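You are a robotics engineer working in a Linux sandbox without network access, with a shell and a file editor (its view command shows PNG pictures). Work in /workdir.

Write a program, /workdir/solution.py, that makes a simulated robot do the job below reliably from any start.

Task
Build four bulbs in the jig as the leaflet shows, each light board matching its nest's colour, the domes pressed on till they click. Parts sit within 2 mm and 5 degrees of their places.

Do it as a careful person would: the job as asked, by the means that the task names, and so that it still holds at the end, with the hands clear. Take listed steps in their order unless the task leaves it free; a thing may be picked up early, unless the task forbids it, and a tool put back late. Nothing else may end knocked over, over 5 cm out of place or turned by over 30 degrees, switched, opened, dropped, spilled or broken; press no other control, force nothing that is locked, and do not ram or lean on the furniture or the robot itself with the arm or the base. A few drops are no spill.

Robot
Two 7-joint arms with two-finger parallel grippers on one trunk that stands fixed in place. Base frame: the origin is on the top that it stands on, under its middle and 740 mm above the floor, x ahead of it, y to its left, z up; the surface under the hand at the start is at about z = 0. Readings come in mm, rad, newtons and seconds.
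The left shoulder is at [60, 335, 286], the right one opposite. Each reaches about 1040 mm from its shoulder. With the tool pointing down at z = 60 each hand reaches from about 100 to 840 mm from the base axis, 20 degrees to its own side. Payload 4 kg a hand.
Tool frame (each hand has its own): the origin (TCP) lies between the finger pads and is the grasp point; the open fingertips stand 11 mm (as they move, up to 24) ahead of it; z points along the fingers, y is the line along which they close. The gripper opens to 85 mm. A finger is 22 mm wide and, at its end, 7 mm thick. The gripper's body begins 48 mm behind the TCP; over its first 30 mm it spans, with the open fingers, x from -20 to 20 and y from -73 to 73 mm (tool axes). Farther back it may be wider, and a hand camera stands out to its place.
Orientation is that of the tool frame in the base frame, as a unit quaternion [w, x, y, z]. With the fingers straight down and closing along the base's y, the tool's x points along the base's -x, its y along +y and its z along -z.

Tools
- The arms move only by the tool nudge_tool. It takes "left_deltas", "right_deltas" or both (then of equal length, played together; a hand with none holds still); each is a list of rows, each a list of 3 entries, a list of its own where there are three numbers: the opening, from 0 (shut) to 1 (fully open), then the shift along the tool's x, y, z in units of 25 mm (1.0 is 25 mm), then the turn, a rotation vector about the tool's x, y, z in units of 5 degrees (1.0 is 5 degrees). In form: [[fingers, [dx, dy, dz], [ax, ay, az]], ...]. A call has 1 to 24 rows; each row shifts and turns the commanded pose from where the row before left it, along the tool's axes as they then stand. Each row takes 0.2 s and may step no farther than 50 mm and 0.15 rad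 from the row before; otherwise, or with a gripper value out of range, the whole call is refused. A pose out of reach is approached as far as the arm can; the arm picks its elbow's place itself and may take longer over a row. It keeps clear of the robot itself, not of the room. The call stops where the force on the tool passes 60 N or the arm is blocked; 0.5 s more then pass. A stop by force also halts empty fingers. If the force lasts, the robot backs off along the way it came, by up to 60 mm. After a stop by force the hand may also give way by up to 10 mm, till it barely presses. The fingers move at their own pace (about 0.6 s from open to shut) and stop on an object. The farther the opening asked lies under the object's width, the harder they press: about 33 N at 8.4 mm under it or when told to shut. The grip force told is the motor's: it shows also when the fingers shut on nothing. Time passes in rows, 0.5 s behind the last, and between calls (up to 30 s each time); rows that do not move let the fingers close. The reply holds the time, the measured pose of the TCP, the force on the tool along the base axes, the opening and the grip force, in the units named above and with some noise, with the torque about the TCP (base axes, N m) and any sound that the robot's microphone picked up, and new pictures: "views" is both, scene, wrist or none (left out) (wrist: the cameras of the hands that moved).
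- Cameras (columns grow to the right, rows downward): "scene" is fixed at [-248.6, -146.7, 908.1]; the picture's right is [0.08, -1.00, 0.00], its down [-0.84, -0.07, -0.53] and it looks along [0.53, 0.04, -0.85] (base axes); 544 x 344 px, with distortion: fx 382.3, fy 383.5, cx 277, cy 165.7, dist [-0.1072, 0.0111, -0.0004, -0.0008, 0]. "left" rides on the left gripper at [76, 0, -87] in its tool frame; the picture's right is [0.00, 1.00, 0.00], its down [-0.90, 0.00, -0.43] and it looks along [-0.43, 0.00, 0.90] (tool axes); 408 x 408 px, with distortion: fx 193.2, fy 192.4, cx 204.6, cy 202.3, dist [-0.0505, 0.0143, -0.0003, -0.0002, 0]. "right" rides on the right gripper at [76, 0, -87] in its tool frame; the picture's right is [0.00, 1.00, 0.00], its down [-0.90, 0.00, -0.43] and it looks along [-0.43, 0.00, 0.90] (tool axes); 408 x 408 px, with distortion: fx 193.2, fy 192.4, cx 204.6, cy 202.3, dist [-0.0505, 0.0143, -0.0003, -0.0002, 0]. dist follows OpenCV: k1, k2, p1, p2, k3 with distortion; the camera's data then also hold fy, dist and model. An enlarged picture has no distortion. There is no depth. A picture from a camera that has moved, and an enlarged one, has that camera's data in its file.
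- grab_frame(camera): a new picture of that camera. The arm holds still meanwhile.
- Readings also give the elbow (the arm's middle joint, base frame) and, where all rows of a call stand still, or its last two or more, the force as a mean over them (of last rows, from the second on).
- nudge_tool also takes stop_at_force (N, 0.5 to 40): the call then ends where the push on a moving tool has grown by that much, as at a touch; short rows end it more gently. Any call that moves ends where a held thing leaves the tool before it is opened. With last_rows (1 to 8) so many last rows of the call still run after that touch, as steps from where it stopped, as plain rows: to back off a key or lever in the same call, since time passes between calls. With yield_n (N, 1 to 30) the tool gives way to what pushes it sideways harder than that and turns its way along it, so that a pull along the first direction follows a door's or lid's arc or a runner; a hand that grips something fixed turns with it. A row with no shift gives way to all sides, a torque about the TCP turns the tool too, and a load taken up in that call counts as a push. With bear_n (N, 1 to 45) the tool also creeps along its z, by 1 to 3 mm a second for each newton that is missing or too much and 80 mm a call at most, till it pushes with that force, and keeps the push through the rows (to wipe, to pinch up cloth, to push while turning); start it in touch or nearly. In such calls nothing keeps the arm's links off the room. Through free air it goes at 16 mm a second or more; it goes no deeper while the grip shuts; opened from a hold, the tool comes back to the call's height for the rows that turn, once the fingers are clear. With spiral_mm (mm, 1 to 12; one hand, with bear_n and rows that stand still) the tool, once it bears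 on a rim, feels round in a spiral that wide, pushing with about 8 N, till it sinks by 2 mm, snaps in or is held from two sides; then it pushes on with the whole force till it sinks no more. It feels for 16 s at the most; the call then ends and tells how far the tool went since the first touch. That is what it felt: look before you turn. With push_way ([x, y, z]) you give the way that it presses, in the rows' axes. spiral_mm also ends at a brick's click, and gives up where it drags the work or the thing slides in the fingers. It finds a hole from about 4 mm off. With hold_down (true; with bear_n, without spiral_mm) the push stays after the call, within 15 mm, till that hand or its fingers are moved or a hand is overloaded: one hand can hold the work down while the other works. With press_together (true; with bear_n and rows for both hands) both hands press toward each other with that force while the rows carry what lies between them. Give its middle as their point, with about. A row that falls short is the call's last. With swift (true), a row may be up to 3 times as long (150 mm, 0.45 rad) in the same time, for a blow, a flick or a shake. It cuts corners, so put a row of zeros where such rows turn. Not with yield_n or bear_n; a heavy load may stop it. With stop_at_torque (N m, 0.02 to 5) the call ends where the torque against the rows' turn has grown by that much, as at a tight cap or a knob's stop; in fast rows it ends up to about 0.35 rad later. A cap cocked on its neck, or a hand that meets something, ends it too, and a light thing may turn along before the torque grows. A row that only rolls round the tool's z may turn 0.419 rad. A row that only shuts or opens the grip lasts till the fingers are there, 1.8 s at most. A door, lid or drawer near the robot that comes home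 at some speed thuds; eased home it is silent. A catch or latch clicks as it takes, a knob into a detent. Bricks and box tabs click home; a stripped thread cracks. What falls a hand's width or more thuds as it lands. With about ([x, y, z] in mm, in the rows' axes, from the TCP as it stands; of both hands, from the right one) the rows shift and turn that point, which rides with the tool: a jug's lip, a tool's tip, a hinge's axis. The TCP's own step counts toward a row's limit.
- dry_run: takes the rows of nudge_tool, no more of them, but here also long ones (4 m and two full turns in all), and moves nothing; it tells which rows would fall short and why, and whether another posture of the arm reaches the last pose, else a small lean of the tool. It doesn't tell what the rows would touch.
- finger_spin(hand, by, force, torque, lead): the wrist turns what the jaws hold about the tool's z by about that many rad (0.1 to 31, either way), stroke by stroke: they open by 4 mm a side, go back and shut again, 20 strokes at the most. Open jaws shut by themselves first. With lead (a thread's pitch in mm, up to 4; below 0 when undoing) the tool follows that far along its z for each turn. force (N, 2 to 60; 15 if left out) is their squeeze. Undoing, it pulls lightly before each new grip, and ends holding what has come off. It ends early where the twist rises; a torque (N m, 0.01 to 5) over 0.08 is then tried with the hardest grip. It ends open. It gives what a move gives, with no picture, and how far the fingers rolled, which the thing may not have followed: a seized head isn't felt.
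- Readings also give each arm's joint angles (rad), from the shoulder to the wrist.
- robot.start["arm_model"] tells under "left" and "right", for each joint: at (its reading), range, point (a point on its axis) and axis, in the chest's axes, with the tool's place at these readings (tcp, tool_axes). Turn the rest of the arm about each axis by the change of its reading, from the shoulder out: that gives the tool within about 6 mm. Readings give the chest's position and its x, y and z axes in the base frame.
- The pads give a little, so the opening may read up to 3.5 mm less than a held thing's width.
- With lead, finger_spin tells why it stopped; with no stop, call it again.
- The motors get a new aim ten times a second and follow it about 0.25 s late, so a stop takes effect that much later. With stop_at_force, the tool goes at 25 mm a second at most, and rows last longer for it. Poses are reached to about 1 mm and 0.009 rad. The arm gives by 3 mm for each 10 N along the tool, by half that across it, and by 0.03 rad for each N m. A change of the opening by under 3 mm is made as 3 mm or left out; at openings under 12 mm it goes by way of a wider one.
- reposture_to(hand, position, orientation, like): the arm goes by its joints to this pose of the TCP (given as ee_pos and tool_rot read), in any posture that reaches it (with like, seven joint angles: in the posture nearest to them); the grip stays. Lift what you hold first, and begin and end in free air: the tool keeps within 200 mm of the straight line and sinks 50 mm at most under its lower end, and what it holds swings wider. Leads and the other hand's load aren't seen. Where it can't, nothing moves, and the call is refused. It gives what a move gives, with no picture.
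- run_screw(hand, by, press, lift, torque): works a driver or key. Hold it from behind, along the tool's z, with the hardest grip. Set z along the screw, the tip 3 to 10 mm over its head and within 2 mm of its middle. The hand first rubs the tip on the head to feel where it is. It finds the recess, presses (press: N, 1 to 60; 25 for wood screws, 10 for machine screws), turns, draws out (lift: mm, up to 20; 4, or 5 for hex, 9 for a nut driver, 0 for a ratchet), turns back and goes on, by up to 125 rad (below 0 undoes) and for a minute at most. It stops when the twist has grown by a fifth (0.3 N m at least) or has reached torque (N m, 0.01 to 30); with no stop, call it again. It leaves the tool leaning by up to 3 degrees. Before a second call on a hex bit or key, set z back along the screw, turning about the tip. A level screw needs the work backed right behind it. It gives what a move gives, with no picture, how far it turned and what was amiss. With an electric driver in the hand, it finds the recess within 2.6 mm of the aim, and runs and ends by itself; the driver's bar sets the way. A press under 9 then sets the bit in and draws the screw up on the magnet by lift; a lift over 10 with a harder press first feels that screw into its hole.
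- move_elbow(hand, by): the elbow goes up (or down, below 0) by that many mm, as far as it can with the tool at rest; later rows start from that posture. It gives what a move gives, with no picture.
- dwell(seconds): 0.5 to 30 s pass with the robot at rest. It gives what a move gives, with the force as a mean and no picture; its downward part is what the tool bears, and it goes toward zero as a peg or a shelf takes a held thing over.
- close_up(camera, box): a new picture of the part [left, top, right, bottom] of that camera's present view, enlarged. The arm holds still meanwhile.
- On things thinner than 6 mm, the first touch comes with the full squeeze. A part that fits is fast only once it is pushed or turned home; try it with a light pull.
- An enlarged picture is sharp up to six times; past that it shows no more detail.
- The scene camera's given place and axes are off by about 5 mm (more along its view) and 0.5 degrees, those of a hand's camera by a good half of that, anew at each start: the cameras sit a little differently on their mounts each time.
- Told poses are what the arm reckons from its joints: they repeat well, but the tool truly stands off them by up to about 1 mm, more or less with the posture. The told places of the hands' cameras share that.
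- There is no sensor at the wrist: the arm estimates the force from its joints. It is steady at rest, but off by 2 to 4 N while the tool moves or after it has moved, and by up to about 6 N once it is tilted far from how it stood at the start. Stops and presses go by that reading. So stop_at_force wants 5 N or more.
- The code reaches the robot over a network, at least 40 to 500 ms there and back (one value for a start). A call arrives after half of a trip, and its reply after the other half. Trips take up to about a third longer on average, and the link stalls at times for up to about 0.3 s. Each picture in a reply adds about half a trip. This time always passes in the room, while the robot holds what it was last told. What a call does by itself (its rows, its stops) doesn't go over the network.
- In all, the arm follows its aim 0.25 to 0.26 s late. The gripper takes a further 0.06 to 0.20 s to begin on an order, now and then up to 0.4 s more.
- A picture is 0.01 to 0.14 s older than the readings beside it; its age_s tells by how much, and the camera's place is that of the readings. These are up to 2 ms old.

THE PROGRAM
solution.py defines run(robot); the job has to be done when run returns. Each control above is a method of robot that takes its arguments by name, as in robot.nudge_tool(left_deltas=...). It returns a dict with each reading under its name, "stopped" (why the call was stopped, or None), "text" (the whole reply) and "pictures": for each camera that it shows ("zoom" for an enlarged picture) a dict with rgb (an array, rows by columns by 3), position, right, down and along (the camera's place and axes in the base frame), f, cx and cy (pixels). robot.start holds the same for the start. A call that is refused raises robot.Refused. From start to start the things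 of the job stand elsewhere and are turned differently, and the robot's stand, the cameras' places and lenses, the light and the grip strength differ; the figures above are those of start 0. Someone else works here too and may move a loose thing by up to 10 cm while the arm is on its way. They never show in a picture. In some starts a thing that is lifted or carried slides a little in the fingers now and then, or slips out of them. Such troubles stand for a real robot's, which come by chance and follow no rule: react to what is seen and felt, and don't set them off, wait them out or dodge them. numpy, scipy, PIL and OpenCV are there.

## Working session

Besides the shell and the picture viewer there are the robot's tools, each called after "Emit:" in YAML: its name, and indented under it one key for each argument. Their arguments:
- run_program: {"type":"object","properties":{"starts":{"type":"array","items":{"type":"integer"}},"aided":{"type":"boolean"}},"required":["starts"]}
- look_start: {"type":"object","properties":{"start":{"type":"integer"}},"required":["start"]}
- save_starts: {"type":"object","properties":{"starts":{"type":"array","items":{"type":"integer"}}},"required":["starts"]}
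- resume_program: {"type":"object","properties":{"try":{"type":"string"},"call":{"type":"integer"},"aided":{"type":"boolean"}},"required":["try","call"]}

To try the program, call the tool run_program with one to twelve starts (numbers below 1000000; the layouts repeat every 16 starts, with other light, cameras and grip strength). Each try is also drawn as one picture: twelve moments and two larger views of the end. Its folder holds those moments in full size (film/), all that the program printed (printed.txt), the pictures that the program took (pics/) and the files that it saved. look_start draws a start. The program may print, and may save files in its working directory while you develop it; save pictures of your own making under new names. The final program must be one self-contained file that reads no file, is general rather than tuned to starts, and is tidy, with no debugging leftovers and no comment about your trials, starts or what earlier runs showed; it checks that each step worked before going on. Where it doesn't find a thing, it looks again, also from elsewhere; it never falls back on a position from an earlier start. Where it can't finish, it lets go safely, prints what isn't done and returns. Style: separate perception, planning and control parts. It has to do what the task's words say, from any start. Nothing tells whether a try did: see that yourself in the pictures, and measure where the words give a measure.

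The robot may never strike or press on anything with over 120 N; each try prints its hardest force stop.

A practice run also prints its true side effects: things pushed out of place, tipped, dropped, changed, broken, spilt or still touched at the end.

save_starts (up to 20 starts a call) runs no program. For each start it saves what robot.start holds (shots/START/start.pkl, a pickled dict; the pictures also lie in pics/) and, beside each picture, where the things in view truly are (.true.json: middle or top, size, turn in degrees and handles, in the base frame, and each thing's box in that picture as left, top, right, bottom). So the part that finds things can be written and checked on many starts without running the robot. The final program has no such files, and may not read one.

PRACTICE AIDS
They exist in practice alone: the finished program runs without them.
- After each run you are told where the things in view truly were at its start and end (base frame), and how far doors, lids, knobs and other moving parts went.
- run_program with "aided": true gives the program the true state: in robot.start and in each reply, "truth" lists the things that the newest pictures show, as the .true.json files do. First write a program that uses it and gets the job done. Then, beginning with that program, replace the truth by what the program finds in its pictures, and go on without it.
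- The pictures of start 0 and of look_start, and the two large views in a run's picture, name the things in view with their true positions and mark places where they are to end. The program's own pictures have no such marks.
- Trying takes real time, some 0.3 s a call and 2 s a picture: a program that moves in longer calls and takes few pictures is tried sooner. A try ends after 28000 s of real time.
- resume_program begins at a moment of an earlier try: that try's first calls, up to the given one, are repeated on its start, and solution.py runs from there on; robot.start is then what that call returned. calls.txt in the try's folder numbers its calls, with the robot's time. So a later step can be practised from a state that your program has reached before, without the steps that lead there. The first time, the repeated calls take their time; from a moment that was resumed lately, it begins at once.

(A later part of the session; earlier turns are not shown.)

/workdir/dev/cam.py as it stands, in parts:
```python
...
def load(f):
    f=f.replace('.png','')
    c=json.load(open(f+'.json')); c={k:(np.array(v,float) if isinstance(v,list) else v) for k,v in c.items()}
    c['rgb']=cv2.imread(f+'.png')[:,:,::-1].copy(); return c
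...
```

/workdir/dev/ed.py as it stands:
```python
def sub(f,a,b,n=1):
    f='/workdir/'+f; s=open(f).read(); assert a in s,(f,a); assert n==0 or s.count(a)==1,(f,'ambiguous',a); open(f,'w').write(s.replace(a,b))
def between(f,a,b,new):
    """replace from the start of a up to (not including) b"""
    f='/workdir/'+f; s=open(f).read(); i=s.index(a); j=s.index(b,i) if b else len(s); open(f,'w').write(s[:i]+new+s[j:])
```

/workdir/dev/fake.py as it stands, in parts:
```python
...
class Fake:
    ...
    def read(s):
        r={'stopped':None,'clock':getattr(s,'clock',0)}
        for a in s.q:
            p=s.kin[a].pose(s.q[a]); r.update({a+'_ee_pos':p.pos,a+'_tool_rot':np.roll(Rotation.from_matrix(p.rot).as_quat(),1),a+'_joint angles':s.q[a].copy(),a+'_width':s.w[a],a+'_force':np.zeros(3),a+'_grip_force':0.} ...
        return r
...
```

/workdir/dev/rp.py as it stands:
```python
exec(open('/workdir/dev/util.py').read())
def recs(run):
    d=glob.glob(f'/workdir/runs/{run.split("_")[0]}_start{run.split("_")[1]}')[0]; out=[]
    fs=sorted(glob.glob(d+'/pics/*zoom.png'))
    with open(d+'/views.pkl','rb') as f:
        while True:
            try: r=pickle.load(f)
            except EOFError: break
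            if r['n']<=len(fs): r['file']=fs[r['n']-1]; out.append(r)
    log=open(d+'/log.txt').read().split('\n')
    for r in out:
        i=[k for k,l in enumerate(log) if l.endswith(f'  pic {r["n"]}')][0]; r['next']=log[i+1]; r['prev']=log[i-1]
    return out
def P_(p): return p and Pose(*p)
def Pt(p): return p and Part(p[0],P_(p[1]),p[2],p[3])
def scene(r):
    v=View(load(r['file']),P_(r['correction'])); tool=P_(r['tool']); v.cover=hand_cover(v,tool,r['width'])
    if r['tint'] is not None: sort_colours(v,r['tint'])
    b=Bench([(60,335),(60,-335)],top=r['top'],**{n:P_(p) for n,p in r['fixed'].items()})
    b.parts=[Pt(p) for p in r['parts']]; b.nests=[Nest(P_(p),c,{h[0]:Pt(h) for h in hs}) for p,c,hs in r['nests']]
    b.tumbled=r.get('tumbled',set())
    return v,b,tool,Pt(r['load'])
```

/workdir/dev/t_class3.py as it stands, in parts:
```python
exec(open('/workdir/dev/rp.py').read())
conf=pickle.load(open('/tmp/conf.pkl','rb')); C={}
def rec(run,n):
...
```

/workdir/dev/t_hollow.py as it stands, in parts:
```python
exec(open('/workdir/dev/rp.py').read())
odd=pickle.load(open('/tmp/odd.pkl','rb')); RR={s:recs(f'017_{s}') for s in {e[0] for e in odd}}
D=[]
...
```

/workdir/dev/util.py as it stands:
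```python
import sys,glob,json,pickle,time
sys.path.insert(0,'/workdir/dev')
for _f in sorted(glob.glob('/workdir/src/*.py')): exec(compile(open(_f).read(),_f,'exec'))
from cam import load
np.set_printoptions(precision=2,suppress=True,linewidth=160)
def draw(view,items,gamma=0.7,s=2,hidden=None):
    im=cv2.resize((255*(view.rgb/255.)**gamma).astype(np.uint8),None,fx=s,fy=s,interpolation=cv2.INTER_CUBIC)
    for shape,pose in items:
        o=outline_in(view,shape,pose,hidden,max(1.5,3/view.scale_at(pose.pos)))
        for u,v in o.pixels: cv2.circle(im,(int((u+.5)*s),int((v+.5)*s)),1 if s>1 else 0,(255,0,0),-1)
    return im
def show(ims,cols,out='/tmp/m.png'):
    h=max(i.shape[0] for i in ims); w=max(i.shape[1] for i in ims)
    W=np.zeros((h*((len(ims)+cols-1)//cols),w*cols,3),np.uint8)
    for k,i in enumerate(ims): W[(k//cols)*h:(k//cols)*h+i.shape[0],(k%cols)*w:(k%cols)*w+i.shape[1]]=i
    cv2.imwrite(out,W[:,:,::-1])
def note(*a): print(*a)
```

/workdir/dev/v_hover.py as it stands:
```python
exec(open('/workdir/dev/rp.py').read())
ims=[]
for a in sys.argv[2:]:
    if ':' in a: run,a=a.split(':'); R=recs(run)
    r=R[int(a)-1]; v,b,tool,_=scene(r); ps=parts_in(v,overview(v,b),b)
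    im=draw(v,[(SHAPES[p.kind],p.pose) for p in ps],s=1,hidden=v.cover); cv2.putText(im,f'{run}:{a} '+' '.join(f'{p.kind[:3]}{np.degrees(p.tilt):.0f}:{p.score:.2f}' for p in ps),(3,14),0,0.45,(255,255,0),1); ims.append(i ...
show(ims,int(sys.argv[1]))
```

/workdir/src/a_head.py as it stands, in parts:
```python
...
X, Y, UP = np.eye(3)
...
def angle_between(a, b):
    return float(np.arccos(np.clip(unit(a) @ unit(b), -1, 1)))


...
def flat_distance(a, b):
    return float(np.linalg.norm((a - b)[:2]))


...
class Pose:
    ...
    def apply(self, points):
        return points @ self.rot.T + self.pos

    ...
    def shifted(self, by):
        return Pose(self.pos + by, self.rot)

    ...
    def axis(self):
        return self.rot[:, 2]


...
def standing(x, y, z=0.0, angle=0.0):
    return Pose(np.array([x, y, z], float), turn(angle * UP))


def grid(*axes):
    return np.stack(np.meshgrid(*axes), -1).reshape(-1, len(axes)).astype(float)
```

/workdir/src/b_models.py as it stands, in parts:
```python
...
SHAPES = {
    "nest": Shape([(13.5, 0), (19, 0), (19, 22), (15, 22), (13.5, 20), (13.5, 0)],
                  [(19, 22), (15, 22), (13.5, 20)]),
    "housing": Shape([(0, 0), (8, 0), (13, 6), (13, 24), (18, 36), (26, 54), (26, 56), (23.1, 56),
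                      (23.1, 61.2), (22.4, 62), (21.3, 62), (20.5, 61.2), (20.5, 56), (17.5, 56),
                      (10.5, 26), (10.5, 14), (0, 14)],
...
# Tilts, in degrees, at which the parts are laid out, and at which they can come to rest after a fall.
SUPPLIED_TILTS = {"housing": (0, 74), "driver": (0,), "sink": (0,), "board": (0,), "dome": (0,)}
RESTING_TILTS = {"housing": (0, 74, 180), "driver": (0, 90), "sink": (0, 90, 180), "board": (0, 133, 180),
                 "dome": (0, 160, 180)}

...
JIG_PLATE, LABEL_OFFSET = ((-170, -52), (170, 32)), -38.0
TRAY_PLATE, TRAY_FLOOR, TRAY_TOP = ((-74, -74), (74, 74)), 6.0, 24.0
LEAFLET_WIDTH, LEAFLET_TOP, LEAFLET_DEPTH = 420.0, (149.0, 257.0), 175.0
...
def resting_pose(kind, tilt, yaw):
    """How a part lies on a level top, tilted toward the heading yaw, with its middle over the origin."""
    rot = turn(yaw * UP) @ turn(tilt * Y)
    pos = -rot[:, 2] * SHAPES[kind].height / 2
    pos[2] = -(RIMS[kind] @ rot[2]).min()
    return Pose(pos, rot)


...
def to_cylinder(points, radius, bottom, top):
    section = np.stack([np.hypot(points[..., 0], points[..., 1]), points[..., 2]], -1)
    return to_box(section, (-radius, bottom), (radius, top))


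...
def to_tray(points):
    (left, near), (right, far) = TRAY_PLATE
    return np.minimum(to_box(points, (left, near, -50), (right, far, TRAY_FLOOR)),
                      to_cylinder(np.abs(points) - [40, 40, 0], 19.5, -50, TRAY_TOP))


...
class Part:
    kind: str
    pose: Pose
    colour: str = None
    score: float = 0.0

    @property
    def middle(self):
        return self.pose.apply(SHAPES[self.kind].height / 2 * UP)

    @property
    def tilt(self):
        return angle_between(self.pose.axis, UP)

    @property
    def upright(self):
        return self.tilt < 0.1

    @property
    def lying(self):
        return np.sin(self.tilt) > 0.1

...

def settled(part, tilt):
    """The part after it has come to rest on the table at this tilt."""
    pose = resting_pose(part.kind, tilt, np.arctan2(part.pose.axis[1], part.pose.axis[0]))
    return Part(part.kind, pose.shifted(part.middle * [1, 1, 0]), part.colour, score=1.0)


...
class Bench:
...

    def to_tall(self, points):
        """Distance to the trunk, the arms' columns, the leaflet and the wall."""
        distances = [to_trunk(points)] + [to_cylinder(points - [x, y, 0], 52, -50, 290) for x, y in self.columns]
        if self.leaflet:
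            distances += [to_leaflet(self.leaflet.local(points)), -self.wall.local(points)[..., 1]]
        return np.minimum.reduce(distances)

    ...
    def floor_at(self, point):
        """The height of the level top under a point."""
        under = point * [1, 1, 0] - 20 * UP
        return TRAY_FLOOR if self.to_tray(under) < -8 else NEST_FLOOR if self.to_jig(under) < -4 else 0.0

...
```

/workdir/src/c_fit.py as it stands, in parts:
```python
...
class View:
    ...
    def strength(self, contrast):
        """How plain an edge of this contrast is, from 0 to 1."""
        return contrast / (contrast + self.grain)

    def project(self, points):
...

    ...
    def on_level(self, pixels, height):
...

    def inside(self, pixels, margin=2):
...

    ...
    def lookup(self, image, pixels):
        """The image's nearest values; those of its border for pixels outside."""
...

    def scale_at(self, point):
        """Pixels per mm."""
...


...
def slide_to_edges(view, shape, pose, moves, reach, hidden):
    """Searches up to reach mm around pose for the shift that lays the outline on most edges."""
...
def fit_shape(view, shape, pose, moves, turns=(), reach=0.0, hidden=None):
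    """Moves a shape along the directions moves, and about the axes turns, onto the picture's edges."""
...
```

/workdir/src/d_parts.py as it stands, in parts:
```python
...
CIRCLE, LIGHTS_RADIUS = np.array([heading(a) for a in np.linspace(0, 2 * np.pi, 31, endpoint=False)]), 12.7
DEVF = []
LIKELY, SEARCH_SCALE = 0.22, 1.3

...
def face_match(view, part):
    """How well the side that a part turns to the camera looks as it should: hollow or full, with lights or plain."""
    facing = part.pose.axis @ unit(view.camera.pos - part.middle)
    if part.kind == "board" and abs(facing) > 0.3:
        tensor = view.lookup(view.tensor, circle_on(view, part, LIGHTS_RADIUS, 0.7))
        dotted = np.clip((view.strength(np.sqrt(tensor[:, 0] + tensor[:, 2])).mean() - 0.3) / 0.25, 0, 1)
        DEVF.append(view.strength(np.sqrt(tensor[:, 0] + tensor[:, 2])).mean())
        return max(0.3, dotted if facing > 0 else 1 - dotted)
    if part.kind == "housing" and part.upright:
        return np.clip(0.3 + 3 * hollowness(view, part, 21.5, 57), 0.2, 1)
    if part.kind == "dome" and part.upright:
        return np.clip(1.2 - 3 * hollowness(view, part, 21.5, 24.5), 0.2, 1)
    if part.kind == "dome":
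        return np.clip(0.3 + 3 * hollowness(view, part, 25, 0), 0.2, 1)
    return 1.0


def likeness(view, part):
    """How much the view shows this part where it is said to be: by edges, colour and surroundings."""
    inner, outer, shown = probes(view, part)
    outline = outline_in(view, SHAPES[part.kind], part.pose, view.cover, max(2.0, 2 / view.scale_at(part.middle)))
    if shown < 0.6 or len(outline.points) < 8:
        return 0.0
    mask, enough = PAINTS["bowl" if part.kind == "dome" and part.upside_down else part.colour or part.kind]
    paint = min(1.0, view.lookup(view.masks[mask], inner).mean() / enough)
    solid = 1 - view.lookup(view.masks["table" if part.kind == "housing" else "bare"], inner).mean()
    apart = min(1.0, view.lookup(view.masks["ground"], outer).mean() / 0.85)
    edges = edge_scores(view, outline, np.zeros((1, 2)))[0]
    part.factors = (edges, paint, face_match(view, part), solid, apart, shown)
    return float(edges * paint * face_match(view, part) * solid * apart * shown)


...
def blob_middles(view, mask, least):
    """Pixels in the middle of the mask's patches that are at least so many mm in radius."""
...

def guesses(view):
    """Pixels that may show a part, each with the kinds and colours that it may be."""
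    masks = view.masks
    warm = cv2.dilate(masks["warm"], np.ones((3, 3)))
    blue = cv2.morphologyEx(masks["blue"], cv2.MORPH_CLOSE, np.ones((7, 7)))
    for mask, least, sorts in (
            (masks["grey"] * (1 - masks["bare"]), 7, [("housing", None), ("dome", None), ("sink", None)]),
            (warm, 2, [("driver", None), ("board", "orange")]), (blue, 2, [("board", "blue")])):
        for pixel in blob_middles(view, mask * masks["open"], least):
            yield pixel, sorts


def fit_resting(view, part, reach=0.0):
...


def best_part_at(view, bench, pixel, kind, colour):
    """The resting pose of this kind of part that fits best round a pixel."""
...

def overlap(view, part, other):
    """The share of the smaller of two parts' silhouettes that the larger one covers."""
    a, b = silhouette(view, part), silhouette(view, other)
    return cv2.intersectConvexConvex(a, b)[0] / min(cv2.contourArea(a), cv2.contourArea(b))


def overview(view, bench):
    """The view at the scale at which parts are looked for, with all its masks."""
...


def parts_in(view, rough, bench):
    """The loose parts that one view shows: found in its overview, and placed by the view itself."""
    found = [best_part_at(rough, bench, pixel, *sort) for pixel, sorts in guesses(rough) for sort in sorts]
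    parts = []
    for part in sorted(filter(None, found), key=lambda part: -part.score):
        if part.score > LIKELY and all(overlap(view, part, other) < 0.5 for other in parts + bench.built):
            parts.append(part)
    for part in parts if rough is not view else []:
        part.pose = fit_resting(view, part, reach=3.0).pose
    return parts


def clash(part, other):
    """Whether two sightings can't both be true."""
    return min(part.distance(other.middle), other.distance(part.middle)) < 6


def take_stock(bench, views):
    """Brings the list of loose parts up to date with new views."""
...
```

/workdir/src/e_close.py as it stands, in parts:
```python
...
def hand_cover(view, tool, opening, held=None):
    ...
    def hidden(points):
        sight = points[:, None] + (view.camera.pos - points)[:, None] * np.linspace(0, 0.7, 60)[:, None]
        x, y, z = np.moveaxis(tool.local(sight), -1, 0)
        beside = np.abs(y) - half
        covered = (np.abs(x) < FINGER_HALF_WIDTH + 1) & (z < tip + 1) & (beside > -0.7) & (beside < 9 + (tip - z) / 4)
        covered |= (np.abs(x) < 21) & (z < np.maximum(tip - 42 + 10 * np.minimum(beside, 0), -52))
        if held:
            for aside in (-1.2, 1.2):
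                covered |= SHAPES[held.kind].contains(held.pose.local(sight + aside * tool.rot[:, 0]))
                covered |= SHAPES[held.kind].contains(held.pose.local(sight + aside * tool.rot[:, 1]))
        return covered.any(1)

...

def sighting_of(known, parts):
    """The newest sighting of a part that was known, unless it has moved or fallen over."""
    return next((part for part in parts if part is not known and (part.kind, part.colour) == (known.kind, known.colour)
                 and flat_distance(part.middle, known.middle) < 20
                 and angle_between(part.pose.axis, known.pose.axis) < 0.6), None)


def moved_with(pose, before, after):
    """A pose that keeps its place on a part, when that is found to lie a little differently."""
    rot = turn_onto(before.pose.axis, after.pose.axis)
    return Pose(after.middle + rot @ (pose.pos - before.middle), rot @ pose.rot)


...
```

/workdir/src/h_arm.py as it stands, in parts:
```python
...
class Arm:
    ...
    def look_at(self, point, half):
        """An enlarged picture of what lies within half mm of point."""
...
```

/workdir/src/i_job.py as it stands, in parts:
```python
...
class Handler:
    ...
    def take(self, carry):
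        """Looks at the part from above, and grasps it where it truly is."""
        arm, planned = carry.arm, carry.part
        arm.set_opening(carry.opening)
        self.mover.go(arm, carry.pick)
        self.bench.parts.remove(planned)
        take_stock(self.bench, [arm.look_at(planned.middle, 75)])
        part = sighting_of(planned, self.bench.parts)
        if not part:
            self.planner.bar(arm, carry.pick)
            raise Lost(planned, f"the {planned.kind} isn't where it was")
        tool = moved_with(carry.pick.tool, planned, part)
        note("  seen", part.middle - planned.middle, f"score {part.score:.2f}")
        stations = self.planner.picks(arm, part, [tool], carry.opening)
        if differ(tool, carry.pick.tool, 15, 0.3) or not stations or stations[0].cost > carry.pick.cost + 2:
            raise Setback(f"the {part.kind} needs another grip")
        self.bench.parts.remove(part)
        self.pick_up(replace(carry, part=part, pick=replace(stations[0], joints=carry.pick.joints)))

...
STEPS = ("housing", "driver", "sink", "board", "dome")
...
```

View /tmp/m.png

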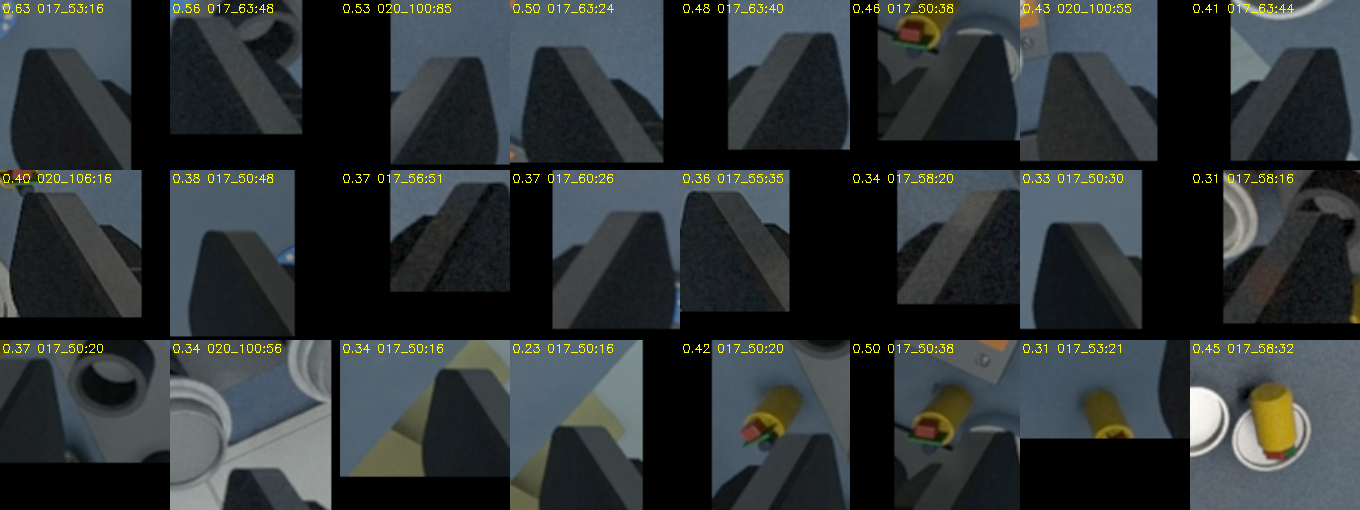

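```bash
cd /workdir && export OMP_NUM_THREADS=1 && python3 - <<'EOF'
exec(open('dev/ed.py').read())
sub('src/e_close.py','''        sight = points[:, None] + (view.camera.pos - points)[:, None] * np.linspace(0, 0.7, 60)[:, None]
''','''        ray = (points - view.camera.pos)[:, None]
        sight = view.camera.pos + ray * np.minimum(np.arange(50, 190, 2)[:, None] / np.linalg.norm(ray, axis=2)[..., None], 1)
''')
sub('src/e_close.py','''        sight = view.camera.pos + ray * np.minimum(np.arange(50, 190, 2)[:, None] / np.linalg.norm(ray, axis=2)[..., None], 1)
''','''        shares = np.arange(50, 190, 2)[:, None] / np.linalg.norm(ray, axis=2, keepdims=True)
        sight = view.camera.pos + ray * np.minimum(shares, 1)
''')
between('src/e_close.py','def sighting_of(known, parts):','def moved_with','''def sighting_of(known, parts):
    """The newest sighting of a part that was known, unless it has gone from there."""
    return next((part for part in parts if (part.kind, part.colour) == (known.kind, known.colour)
                 and flat_distance(part.middle, known.middle) < 20), None)


''')
sub('src/d_parts.py','''        DEVF.append(view.strength(np.sqrt(tensor[:, 0] + tensor[:, 2])).mean())
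''','')
sub('src/d_parts.py','''DEVF = []
''','')
sub('src/d_parts.py','''.mean() - 0.3) / 0.25, 0, 1)''','''.mean() - 0.35) / 0.2, 0, 1)''')
sub('src/d_parts.py','''    part.factors = (edges, paint, face_match(view, part), solid, apart, shown)
    return float(edges * paint * face_match(view, part) * solid * apart * shown)''','''    usual = 1.0 if round(np.degrees(part.tilt)) in SUPPLIED_TILTS[part.kind] else 0.85
    return float(edges * paint * face_match(view, part) * solid * apart * shown * usual)''')
between('src/d_parts.py','def parts_in(view, rough, bench):','def clash(','''def placed_by(view, part, bench):
    """The part's pose as the view gives it at its full scale, which also tells a sink's two faces apart."""
    if part.kind != "sink" or part.lying or part.kind not in bench.tumbled:
        return fit_resting(view, part, reach=3.0).pose
    upright, over = (fit_resting(view, settled(part, tilt, bench.floor_at(part.middle)), 3.0) for tilt in (0, np.pi))
    return over.pose if over.support > upright.support + 0.05 else upright.pose


def parts_in(view, rough, bench):
    """The loose parts that one view shows: found in its overview, and placed by the view itself."""
    found = [best_part_at(rough, bench, pixel, kind, colour)
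             for pixel, sorts in guesses(rough) for kind, colour in sorts if bench.lacks(kind)]
    parts = []
    for part in sorted(filter(None, found), key=lambda part: -part.score):
        if part.score > LIKELY and all(overlap(view, part, other) < 0.5 for other in parts + bench.built):
            parts.append(part)
    return [replace(part, pose=placed_by(view, part, bench)) for part in parts]


''')
sub('src/b_models.py','''def settled(part, tilt):
    """The part after it has come to rest on the table at this tilt."""
    pose = resting_pose(part.kind, tilt, np.arctan2(part.pose.axis[1], part.pose.axis[0]))
    return Part(part.kind, pose.shifted(part.middle * [1, 1, 0]), part.colour, score=1.0)''','''def settled(part, tilt, floor=0.0):
    """The part after it has come to rest at this tilt."""
    pose = resting_pose(part.kind, tilt, np.arctan2(part.pose.axis[1], part.pose.axis[0]))
    return Part(part.kind, pose.shifted(part.middle * [1, 1, 0] + floor * UP), part.colour, score=1.0)''')
sub('src/b_models.py','''    def to_tall(self, points):''','''    def lacks(self, kind):
        return any(kind not in nest.holds for nest in self.nests)

    def to_tall(self, points):''')
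EOF
cat > dev/t_class.py <<'EOF'
exec(open('/workdir/dev/rp.py').read())
import collections
NAMES={'bulb housing':('housing',None),'lamp driver':('driver',None),'heat sink':('sink',None),'orange light board':('board','orange'),'blue light board':('board','blue'),'bulb dome':('dome',None)}
jobs=[]
odd=pickle.load(open('/tmp/odd.pkl','rb'))
for s in sorted({e[0] for e in odd}):
    R=recs(f'017_{s}')
    for s_,n,k,m,new in odd:
        if s_==s: jobs+=[(f'017_{s}',r,k) for r in R[n-1:n+(2 if new else 0)]]
rng=np.random.default_rng(0)
for d in sorted(glob.glob('/workdir/runs/020_*')+glob.glob('/workdir/runs/018_*')):
    run=d.split('/')[-1].replace('start','')
    if not glob.glob(d+'/views.pkl'): continue
    for r in recs(run):
        w=r['next'].split()
        if len(w)>1 and (w[1] in('look','SETBACK') or w[1]=='seen' and rng.random()<.4): jobs.append((run,r,STEPS[min(4,min(len(n[2]) for n in r['nests']))]))
conf=collections.defaultdict(list)
for run,r,k in jobs:
    v,b,tool,_=scene(r); b.tumbled={k}; o=overview(v,b); ps=parts_in(v,o,b)
    T=[(*NAMES[t['name']],t.get('tilt'),np.array(t['centre'])) for t in r['truth'] or [] if t['name'] in NAMES]
    for p in ps:
        t=min(T,key=lambda t:flat_distance(t[3],p.middle),default=None)
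        true=(t[0],int(round(t[2]/15)*15)) if t and flat_distance(t[3],p.middle)<16 else ('?',0)
        if p.kind==k: conf[true,(p.kind,round(np.degrees(p.tilt)))].append((p.score,v.scale_at(p.middle),run,r['n'],p.middle[:2].round(),0))
    for t in T:
        u=v.project(t[3])
        if t[0]==k and v.inside(u,70) and not v.cover(t[3][None])[0] and not any(p.kind==k and flat_distance(t[3],p.middle)<16 for p in ps+b.built):
            conf[(k,int(round(t[2]/15)*15)),('none',0)].append((0,v.scale_at(t[3]),run,r['n'],t[3][:2],0))
for k,v in sorted(conf.items()):
    s=np.array([x[0] for x in v])
    print(k,len(v),'score',np.percentile(s,[0,10,50,100]),[(x[2][4:],x[3],round(float(x[1]),1)) for x in v[:7]] if k[0][0]!=k[1][0] or abs(k[0][1]-k[1][1])>10 else '')
pickle.dump(dict(conf),open('/tmp/conf.pkl','wb'))
EOF
time python3 dev/t_class.py
```

```text
(('?', 0), ('board', 133)) 2 score [0.29 0.29 0.3  0.3 ] [('50', 20, 1.0), ('100', 56, 1.1)]
(('?', 0), ('dome', 0)) 36 score [0.35 0.53 0.76 0.84] [('48', 18, 1.5), ('48', 43, 1.4), ('50', 24, 1.1), ('50', 38, 1.3), ('53', 32, 1.3), ('55', 31, 1.5), ('55', 31, 1.5)]
(('?', 0), ('dome', 160)) 6 score [0.53 0.54 0.62 0.7 ] [('48', 43, 1.4), ('53', 21, 1.3), ('55', 31, 1.2), ('55', 43, 1.3), ('63', 38, 1.1), ('63', 52, 1.1)]
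(('?', 0), ('dome', 180)) 7 score [0.65 0.65 0.68 0.72] [('48', 18, 1.3), ('48', 32, 1.3), ('48', 32, 1.5), ('48', 43, 1.2), ('50', 24, 1.5), ('50', 48, 1.2), ('58', 24, 1.4)]
(('?', 0), ('housing', 0)) 1 score [0.43 0.43 0.43 0.43] [('53', 38, 1.2)]
(('?', 0), ('housing', 74)) 5 score [0.23 0.23 0.25 0.31] [('56', 49, 2.6), ('58', 45, 2.8), ('64', 15, 2.3), ('103', 15, 2.8), ('41', 18, 2.4)]
(('board', 0), ('board', 0)) 117 score [0.24 0.54 0.64 0.77] 
(('board', 135), ('board', 0)) 2 score [0.25 0.26 0.31 0.37] [('50', 20, 1.1), ('50', 40, 1.2)]
(('board', 135), ('board', 133)) 8 score [0.34 0.36 0.55 0.62] 
(('board', 135), ('driver', 0)) 1 score [0.39 0.39 0.39 0.39] [('50', 26, 1.4)]
(('board', 135), ('driver', 90)) 1 score [0.27 0.27 0.27 0.27] [('50', 27, 2.5)]
(('board', 135), ('none', 0)) 1 score [0. 0. 0. 0.] [('50', 22, 2.7)]
(('board', 180), ('board', 180)) 2 score [0.68 0.69 0.69 0.7 ] 
(('driver', 0), ('driver', 0)) 27 score [0.43 0.53 0.65 0.75] 
(('driver', 90), ('driver', 90)) 21 score [0.4  0.45 0.54 0.62] 
(('driver', 105), ('driver', 90)) 1 score [0.3 0.3 0.3 0.3] [('58', 26, 1.2)]
(('housing', 0), ('dome', 160)) 1 score [0.59 0.59 0.59 0.59] [('60', 34, 1.3)]
(('housing', 0), ('housing', 0)) 33 score [0.34 0.37 0.53 0.6 ] 
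(('housing', 0), ('housing', 74)) 1 score [0.25 0.25 0.25 0.25] [('69', 15, 2.5)]
(('housing', 0), ('none', 0)) 1 score [0. 0. 0. 0.] [('106', 15, 2.7)]
(('housing', 60), ('housing', 74)) 5 score [0.28 0.3  0.38 0.43] [('48', 40, 2.7), ('48', 41, 2.6), ('58', 43, 1.2), ('58', 44, 2.7), ('100', 20, 2.8)]
(('housing', 60), ('none', 0)) 2 score [0. 0. 0. 0.] [('48', 39, 1.2), ('58', 45, 2.7)]
(('housing', 75), ('housing', 74)) 21 score [0.41 0.42 0.49 0.57] 
(('housing', 75), ('none', 0)) 1 score [0. 0. 0. 0.] [('56', 49, 2.6)]
(('sink', 0), ('none', 0)) 2 score [0. 0. 0. 0.] [('58', 28, 1.1), ('58', 30, 2.4)]
(('sink', 0), ('sink', 0)) 64 score [0.32 0.41 0.55 0.73] 
(('sink', 0), ('sink', 180)) 3 score [0.38 0.39 0.43 0.5 ] [('60', 26, 1.3), ('63', 16, 1.2), ('63', 44, 1.5)]
(('sink', 90), ('none', 0)) 1 score [0. 0. 0. 0.] [('63', 46, 2.7)]
(('sink', 90), ('sink', 90)) 7 score [0.31 0.32 0.36 0.57] 
(('sink', 180), ('sink', 0)) 3 score [0.46 0.47 0.5  0.51] [('56', 16, 1.2), ('56', 43, 1.3), ('58', 28, 1.1)]
(('sink', 180), ('sink', 180)) 15 score [0.43 0.47 0.51 0.57] 
real	6m49.334s
user	6m38.379s
sys	0m2.164s
```

```bash
cd /workdir && export OMP_NUM_THREADS=1 && sed -i 's/v,b,tool,_=scene(r); ps=/v,b,tool,_=scene(r); b.tumbled=set(a.split("+")[1:]) or b.tumbled; ps=/; s/r=R\[int(a)-1\]/r=R[int(a.split("+")[0])-1]/' dev/v_hover.py && python3 dev/v_hover.py 4 020_106:15 018_69:15 018_64:15 020_103:15 017_56:49+housing 017_58:45+housing 017_50:22+board 017_63:46+sink; grep -A2 "pic 15$" runs/020_start106/log.txt runs/018_start69/log.txt runs/018_start64/log.txt runs/020_start103/log.txt -h | cut -c1-120
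```

```text
98   pic 15
98 SETBACK the housing isn't where it was
105   pic 16
--
110   pic 15
110 SETBACK the housing isn't where it was
126   pic 16
--
111   pic 15
111   seen [-1.2 -0.3  0. ] score 0.55
118   grasped width 51.5 force 27 lag [-0.2 -0.5 -0.1]
--
107   pic 15
107   seen [-0.5 -0.7  0. ] score 0.49
107 SETBACK the housing needs another grip
```

View /tmp/m.png

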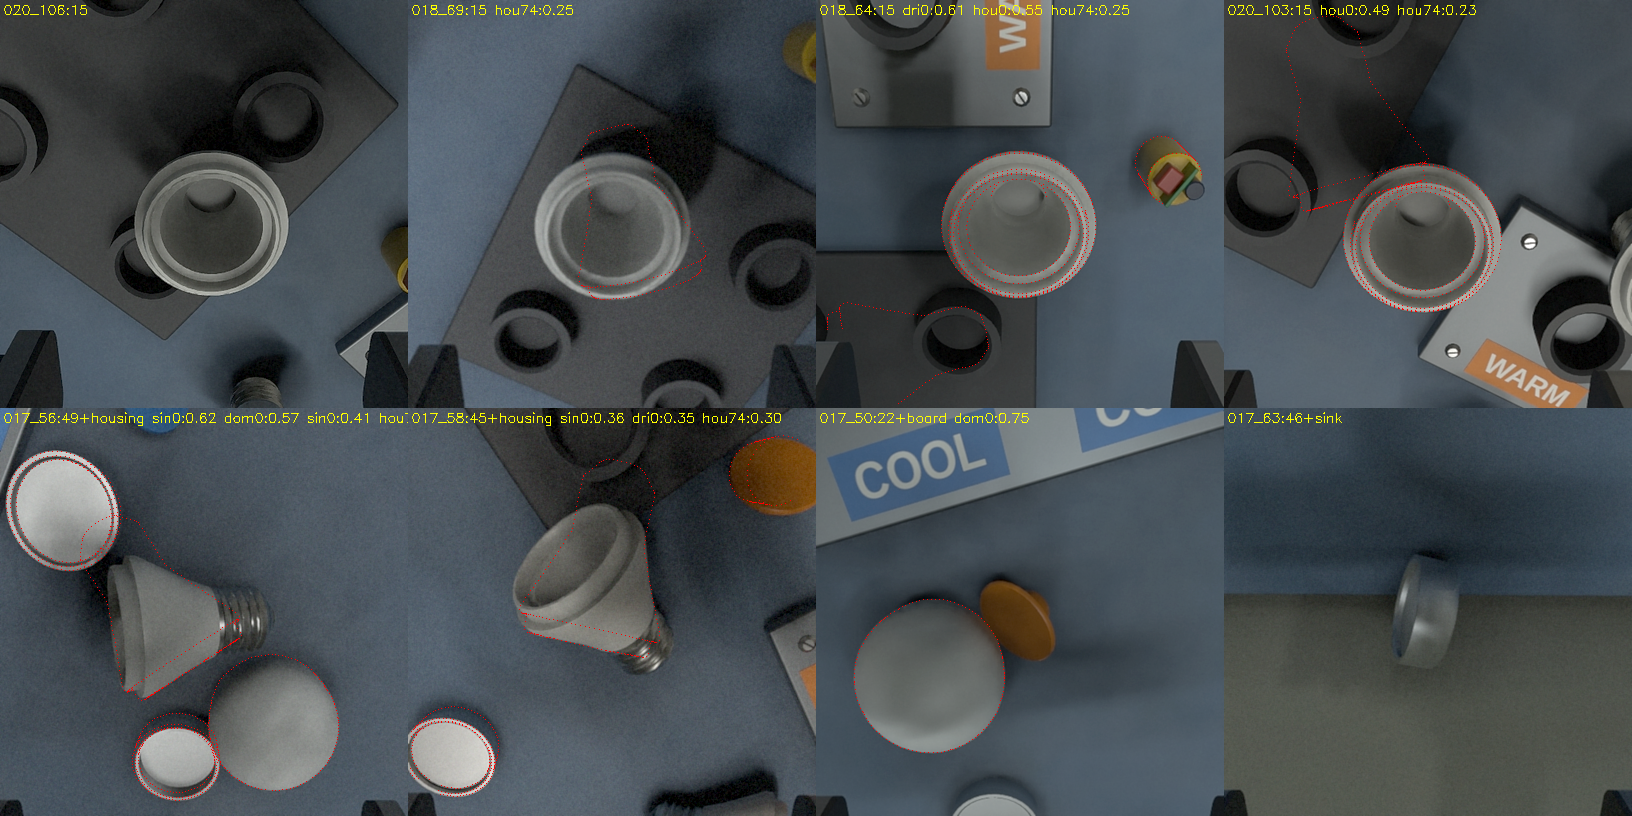

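```bash
cd /workdir && export OMP_NUM_THREADS=1 && cat > dev/v_seed.py <<'EOF'
exec(open('/workdir/dev/rp.py').read())
ims=[]
for a in sys.argv[2:]:
    if ':' in a: run,a=a.split(':'); R=recs(run)
    r=R[int(a)-1]; v,b,tool,_=scene(r); o=overview(v,b); m=o.masks
    im=cv2.resize((np.dstack([m['grey']*(1-m['bare']),m['light'],m['bare']*.6])*255).astype(np.uint8),(330,330),interpolation=cv2.INTER_NEAREST); s=330/o.rgb.shape[0]
    for p,_ in guesses(o): cv2.circle(im,tuple((p*s).astype(int)),4,(255,255,255),-1); cv2.circle(im,tuple((p*s).astype(int)),2,(0,0,0),-1)
    ims.append(im)
show(ims,int(sys.argv[1]))
EOF
python3 dev/v_seed.py 4 020_106:15 018_69:15 018_64:15 020_103:15 017_56:49 017_58:45 017_50:22 017_63:46
```

```text
(no output)
```

View /tmp/m.png

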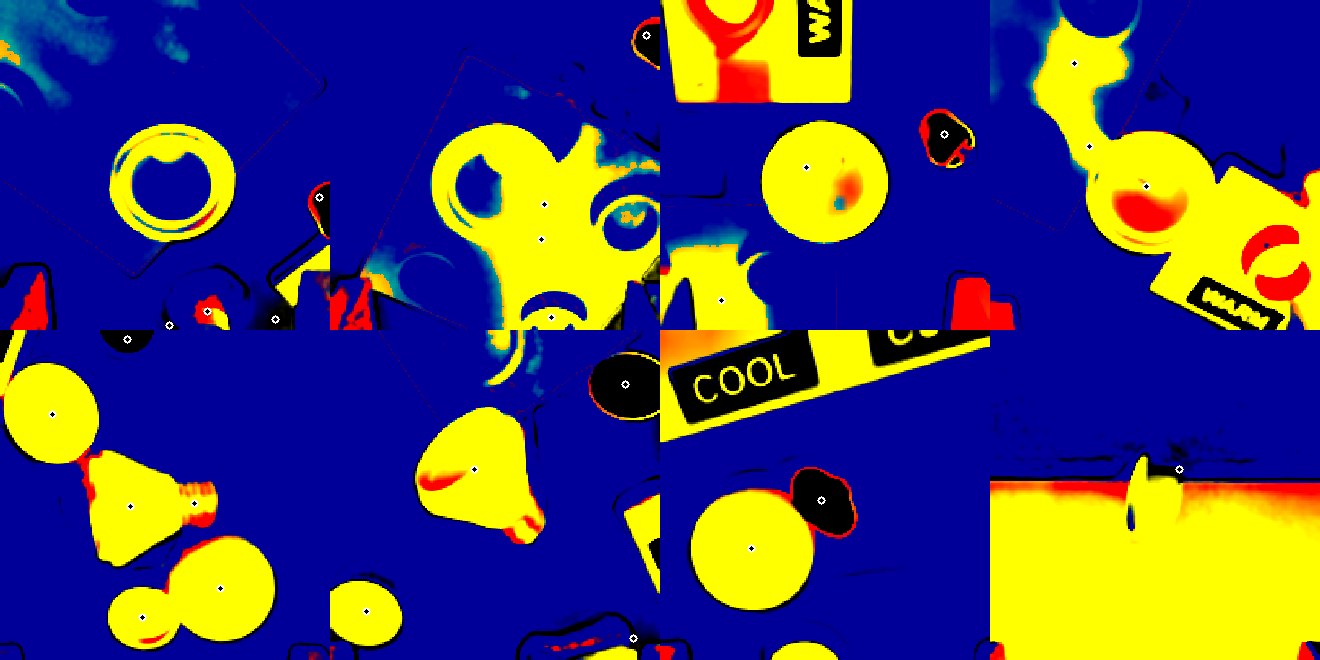

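```bash
cd /workdir && export OMP_NUM_THREADS=1 && python3 - <<'EOF'
exec(open('/workdir/dev/rp.py').read())
import collections
c=collections.Counter()
for d in sorted(glob.glob('/workdir/runs/0[12][078]_*')):
    run=d.split('/')[-1].replace('start','')
    if not glob.glob(d+'/views.pkl'): continue
    seen=set()
    for r in recs(run):
        for t in r.get('truth') or []:
            if t['name']=='bulb housing' and t['tilt']>10 and not r['load']: seen.add((t['tilt'],t['centre'][2],round(t['centre'][0]/20)*20,round(t['centre'][1]/20)*20))
    if seen: print(run,sorted(seen))
EOF
python3 dev/v_hover.py 4 020_100:20 017_48:40 017_58:44 017_56:50+housing
```

```text
017_48 [(59, 23.0, 480, -300), (74, 19.0, 360, 20)]
017_53 [(74, 19.0, 340, -400)]
017_55 [(74, 19.0, 320, -220)]
017_56 [(74, 19.0, 380, -300)]
017_58 [(66, 21.0, 180, -60), (74, 19.0, 260, -160)]
017_60 [(74, 19.0, 520, -160)]
017_63 [(74, 19.0, 380, -480)]
018_32 [(74, 19.0, 300, -200), (74, 19.0, 360, 20)]
018_41 [(75, 18.0, 400, -40)]
018_64 [(74, 19.0, 360, 20), (75, 18.0, 300, -200)]
018_78 [(74, 19.0, 400, -80), (75, 19.0, 320, -400)]
020_100 [(67, 21.0, 240, -20), (74, 19.0, 320, -340), (74, 19.0, 400, 260)]
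020_41 [(75, 18.0, 400, -40)]
020_77 [(74, 19.0, 280, -340)]
```

View /tmp/m.png

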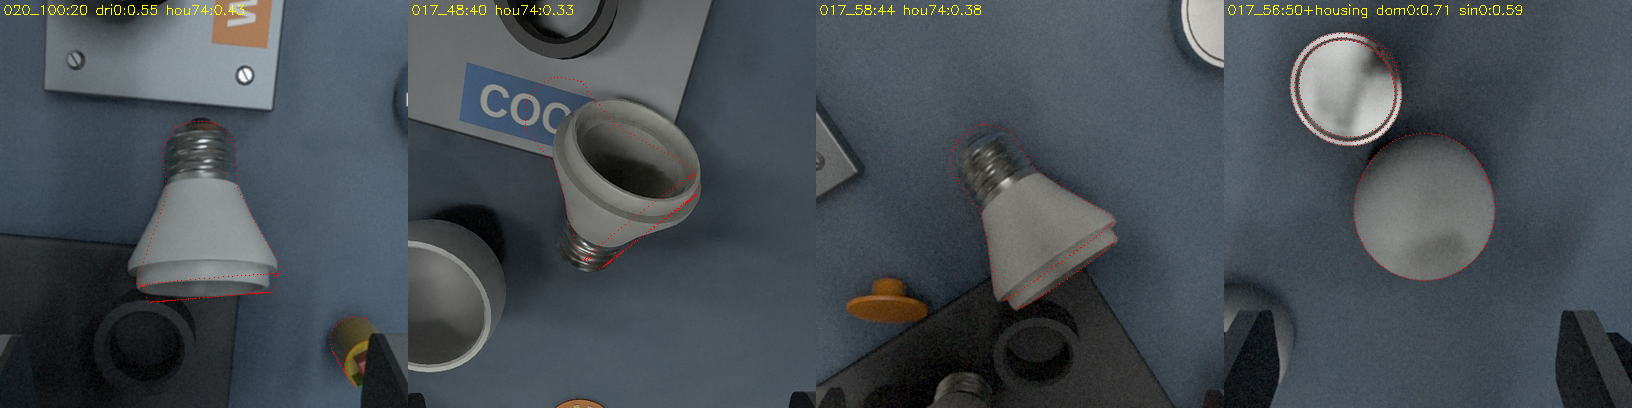

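```bash
cd /workdir && export OMP_NUM_THREADS=1 && python3 - <<'EOF'
exec(open('/workdir/dev/rp.py').read())
r=recs('017_56')[48]; v,b,tool,_=scene(r); o=overview(v,b)
t=[t for t in r['truth'] if t['name']=='bulb housing' and t['tilt']>10][0]; print(t)
sh=SHAPES['housing']; px=[p for p,_ in guesses(o)]; c=np.array(t['centre']); pixel=min(px,key=lambda p:np.linalg.norm(p-o.project(c)))
for yaw in np.arange(32)*np.pi/16:
    rest=resting_pose('housing',np.radians(74),yaw); bulk=rest.apply(.65*62*UP); pose=rest.shifted(o.on_level(pixel,bulk[2])-bulk)
    p,e=slide_to_edges(o,sh,pose,np.array([X,Y]),16.,o.cover); P=Part('housing',p); q=Part('housing',rest.shifted(c*[1,1,0]))
    print(round(np.degrees(yaw)),f'{e:.2f} {likeness(o,P):.2f} off {flat_distance(P.middle,c):.0f} | at truth {likeness(o,q):.2f}')
EOF
```

```text
{'name': 'bulb housing', 'centre': [376.0, -305.0, 19.0], 'size': [52.0, 52.0, 62.0], 'yaw': 148.0, 'tilt': 74, 'foot_top_z': [-25.0, 63.0]}
0 0.18 0.07 off 23 | at truth 0.04
11 0.17 0.06 off 22 | at truth 0.04
22 0.16 0.06 off 6 | at truth 0.05
34 0.18 0.07 off 20 | at truth 0.07
45 0.21 0.08 off 13 | at truth 0.10
56 0.25 0.14 off 9 | at truth 0.13
68 0.29 0.11 off 10 | at truth 0.22
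79 0.40 0.37 off 1 | at truth 0.35
90 0.28 0.22 off 4 | at truth 0.20
101 0.21 0.13 off 13 | at truth 0.14
112 0.22 0.07 off 21 | at truth 0.05
124 0.19 0.09 off 4 | at truth 0.06
135 0.18 0.11 off 6 | at truth 0.06
146 0.19 0.12 off 7 | at truth 0.04
158 0.18 0.08 off 14 | at truth 0.03
169 0.21 0.09 off 20 | at truth 0.04
180 0.25 0.13 off 9 | at truth 0.05
191 0.31 0.13 off 13 | at truth 0.05
202 0.39 0.26 off 21 | at truth 0.07
214 0.28 0.11 off 6 | at truth 0.06
225 0.26 0.17 off 7 | at truth 0.08
236 0.23 0.10 off 16 | at truth 0.06
247 0.20 0.09 off 19 | at truth 0.03
259 0.17 0.06 off 27 | at truth 0.04
270 0.19 0.07 off 27 | at truth 0.05
281 0.17 0.09 off 27 | at truth 0.05
292 0.19 0.10 off 35 | at truth 0.05
304 0.22 0.17 off 28 | at truth 0.04
315 0.26 0.23 off 21 | at truth 0.04
326 0.24 0.18 off 17 | at truth 0.04
338 0.24 0.18 off 18 | at truth 0.03
349 0.19 0.13 off 19 | at truth 0.02
```

```bash
cd /workdir && export OMP_NUM_THREADS=1 && python3 - <<'EOF'
exec(open('dev/ed.py').read())
sub('src/b_models.py','''SUPPLIED_TILTS = {"housing": (0, 74),''','''SUPPLIED_TILTS = {"housing": (0, 63, 74),''')
sub('src/b_models.py','''RESTING_TILTS = {"housing": (0, 74, 180), "driver": (0, 90), "sink": (0, 90, 180), "board": (0, 133, 180),
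                 "dome": (0, 160, 180)}''','''RESTING_TILTS = {"housing": (0, 63, 74, 180), "driver": (0, 90), "sink": (0, 90, 180), "board": (0, 133, 180),
                 "dome": (0, 160, 180)}''')
sub('src/b_models.py','''TRAY_PLATE, TRAY_FLOOR, TRAY_TOP = ((-74, -74), (74, 74)), 6.0, 24.0''','''TRAY_PLATE, TRAY_FLOOR, TRAY_TOP, TRAY_RINGS = ((-74, -74), (74, 74)), 6.0, 24.0, (-40, 40)''')
sub('src/b_models.py','''to_cylinder(np.abs(points) - [40, 40, 0], 19.5, -50, TRAY_TOP))''','''to_cylinder(np.abs(points) - max(TRAY_RINGS) * (X + Y), 19.5, -50, TRAY_TOP))''')
sub('src/b_models.py','''    @property
    def tilt(self):
        return angle_between(self.pose.axis, UP)
''','''    @property
    def bulk(self):
        return self.pose.apply(0.65 * SHAPES[self.kind].height * UP)

    @property
    def tilt(self):
        return angle_between(self.pose.axis, UP)
''')
sub('src/d_parts.py','''LIKELY, SEARCH_SCALE = 0.22, 1.3''','''LIKELY, SURE, SEARCH_SCALE = 0.22, 0.55, 1.3''')
sub('src/d_parts.py','''    usual = 1.0 if round(np.degrees(part.tilt)) in SUPPLIED_TILTS[part.kind] else 0.85
    return float(edges * paint * face_match(view, part) * solid * apart * shown * usual)''','''    return float(edges * paint * face_match(view, part) * solid * apart * shown * (1 if part.upright else 0.85))''')
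between('src/d_parts.py','def guesses(view):','def overlap(','''def guesses(view, bench):
    """Pixels that may show a part, each with the kinds and colours that it may be."""
    masks = view.masks
    warm = cv2.dilate(masks["warm"], np.ones((3, 3)))
    blue = cv2.morphologyEx(masks["blue"], cv2.MORPH_CLOSE, np.ones((7, 7)))
    for mask, least, sorts in (
            (masks["grey"] * (1 - masks["bare"]), 7, [("housing", None), ("dome", None), ("sink", None)]),
            (warm, 2, [("driver", None), ("board", "orange")]), (blue, 2, [("board", "blue")])):
        for pixel in blob_middles(view, mask * masks["open"], least):
            yield pixel, sorts
    rings = bench.tray.apply(grid(TRAY_RINGS, TRAY_RINGS, [TRAY_FLOOR])) if bench.tray else []
    for part in bench.parts + [Part("housing", standing(*ring)) for ring in rings]:
        if view.inside(pixel := view.project(part.bulk)) and view.lookup(masks["table"], pixel) < 0.5:
            yield pixel, [(part.kind, part.colour)]


def fit_resting(view, part, reach=0.0):
    return fit_shape(view, SHAPES[part.kind], part.pose, (X, Y), [UP] if part.lying else [], reach, view.cover)


def part_at(view, bench, pixel, kind, colour, tilt):
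    """The part of this sort, resting at this tilt, that fits best round a pixel."""
    def trial(yaw):
        part = Part(kind, resting_pose(kind, tilt, yaw), colour)
        part.pose.pos[2] += bench.floor_at(view.on_level(pixel, part.bulk[2]))
        pose = part.pose.shifted(view.on_level(pixel, part.bulk[2]) - part.bulk)
        part.pose, _ = slide_to_edges(view, SHAPES[kind], pose, np.array([X, Y]), 16.0, view.cover)
        part.score = likeness(view, part)
        return part

    yaws = np.arange(28) * np.pi / 14 if np.sin(tilt) > 0.1 else [0.0]
    best = sorted(map(trial, yaws), key=lambda part: -part.score)[:3]
    for part in best:
        if part.score > LIKELY / 2:
            part.pose = fit_resting(view, part).pose
            part.score = likeness(view, part)
    return max(best, key=lambda part: part.score)


def best_part_at(view, bench, pixel, sorts):
    """The part that fits best round a pixel; where an upright one is sure, no other is tried."""
    tries = [(kind, colour, np.radians(tilt)) for kind, colour in sorts if bench.lacks(kind)
             for tilt in (RESTING_TILTS if kind in bench.tumbled else SUPPLIED_TILTS)[kind]]
    found = [part_at(view, bench, pixel, *each) for each in tries if not each[2]]
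    if all(part.score < SURE for part in found):
        found += [part_at(view, bench, pixel, *each) for each in tries if each[2]]
    return max(found, key=lambda part: part.score, default=None)


''')
sub('src/d_parts.py','''    found = [best_part_at(rough, bench, pixel, kind, colour)
             for pixel, sorts in guesses(rough) for kind, colour in sorts if bench.lacks(kind)]
''','''    found = [best_part_at(rough, bench, pixel, sorts) for pixel, sorts in guesses(rough, bench)]
''')
sub('src/i_job.py','''        self.bench.parts.remove(planned)
        take_stock(self.bench, [arm.look_at(planned.middle, 75)])
''','''        take_stock(self.bench, [arm.look_at(planned.middle, 75)])
        self.bench.parts = [part for part in self.bench.parts if part is not planned]
''')
EOF
sed -i 's/guesses(o)/guesses(o,b)/' dev/v_seed.py
time python3 dev/v_hover.py 4 020_106:15 018_69:15 018_64:15 020_103:15 017_56:49+housing 017_58:45+housing 020_100:20 017_48:40
```

```text
real	0m24.384s
user	0m24.085s
sys	0m0.110s
```

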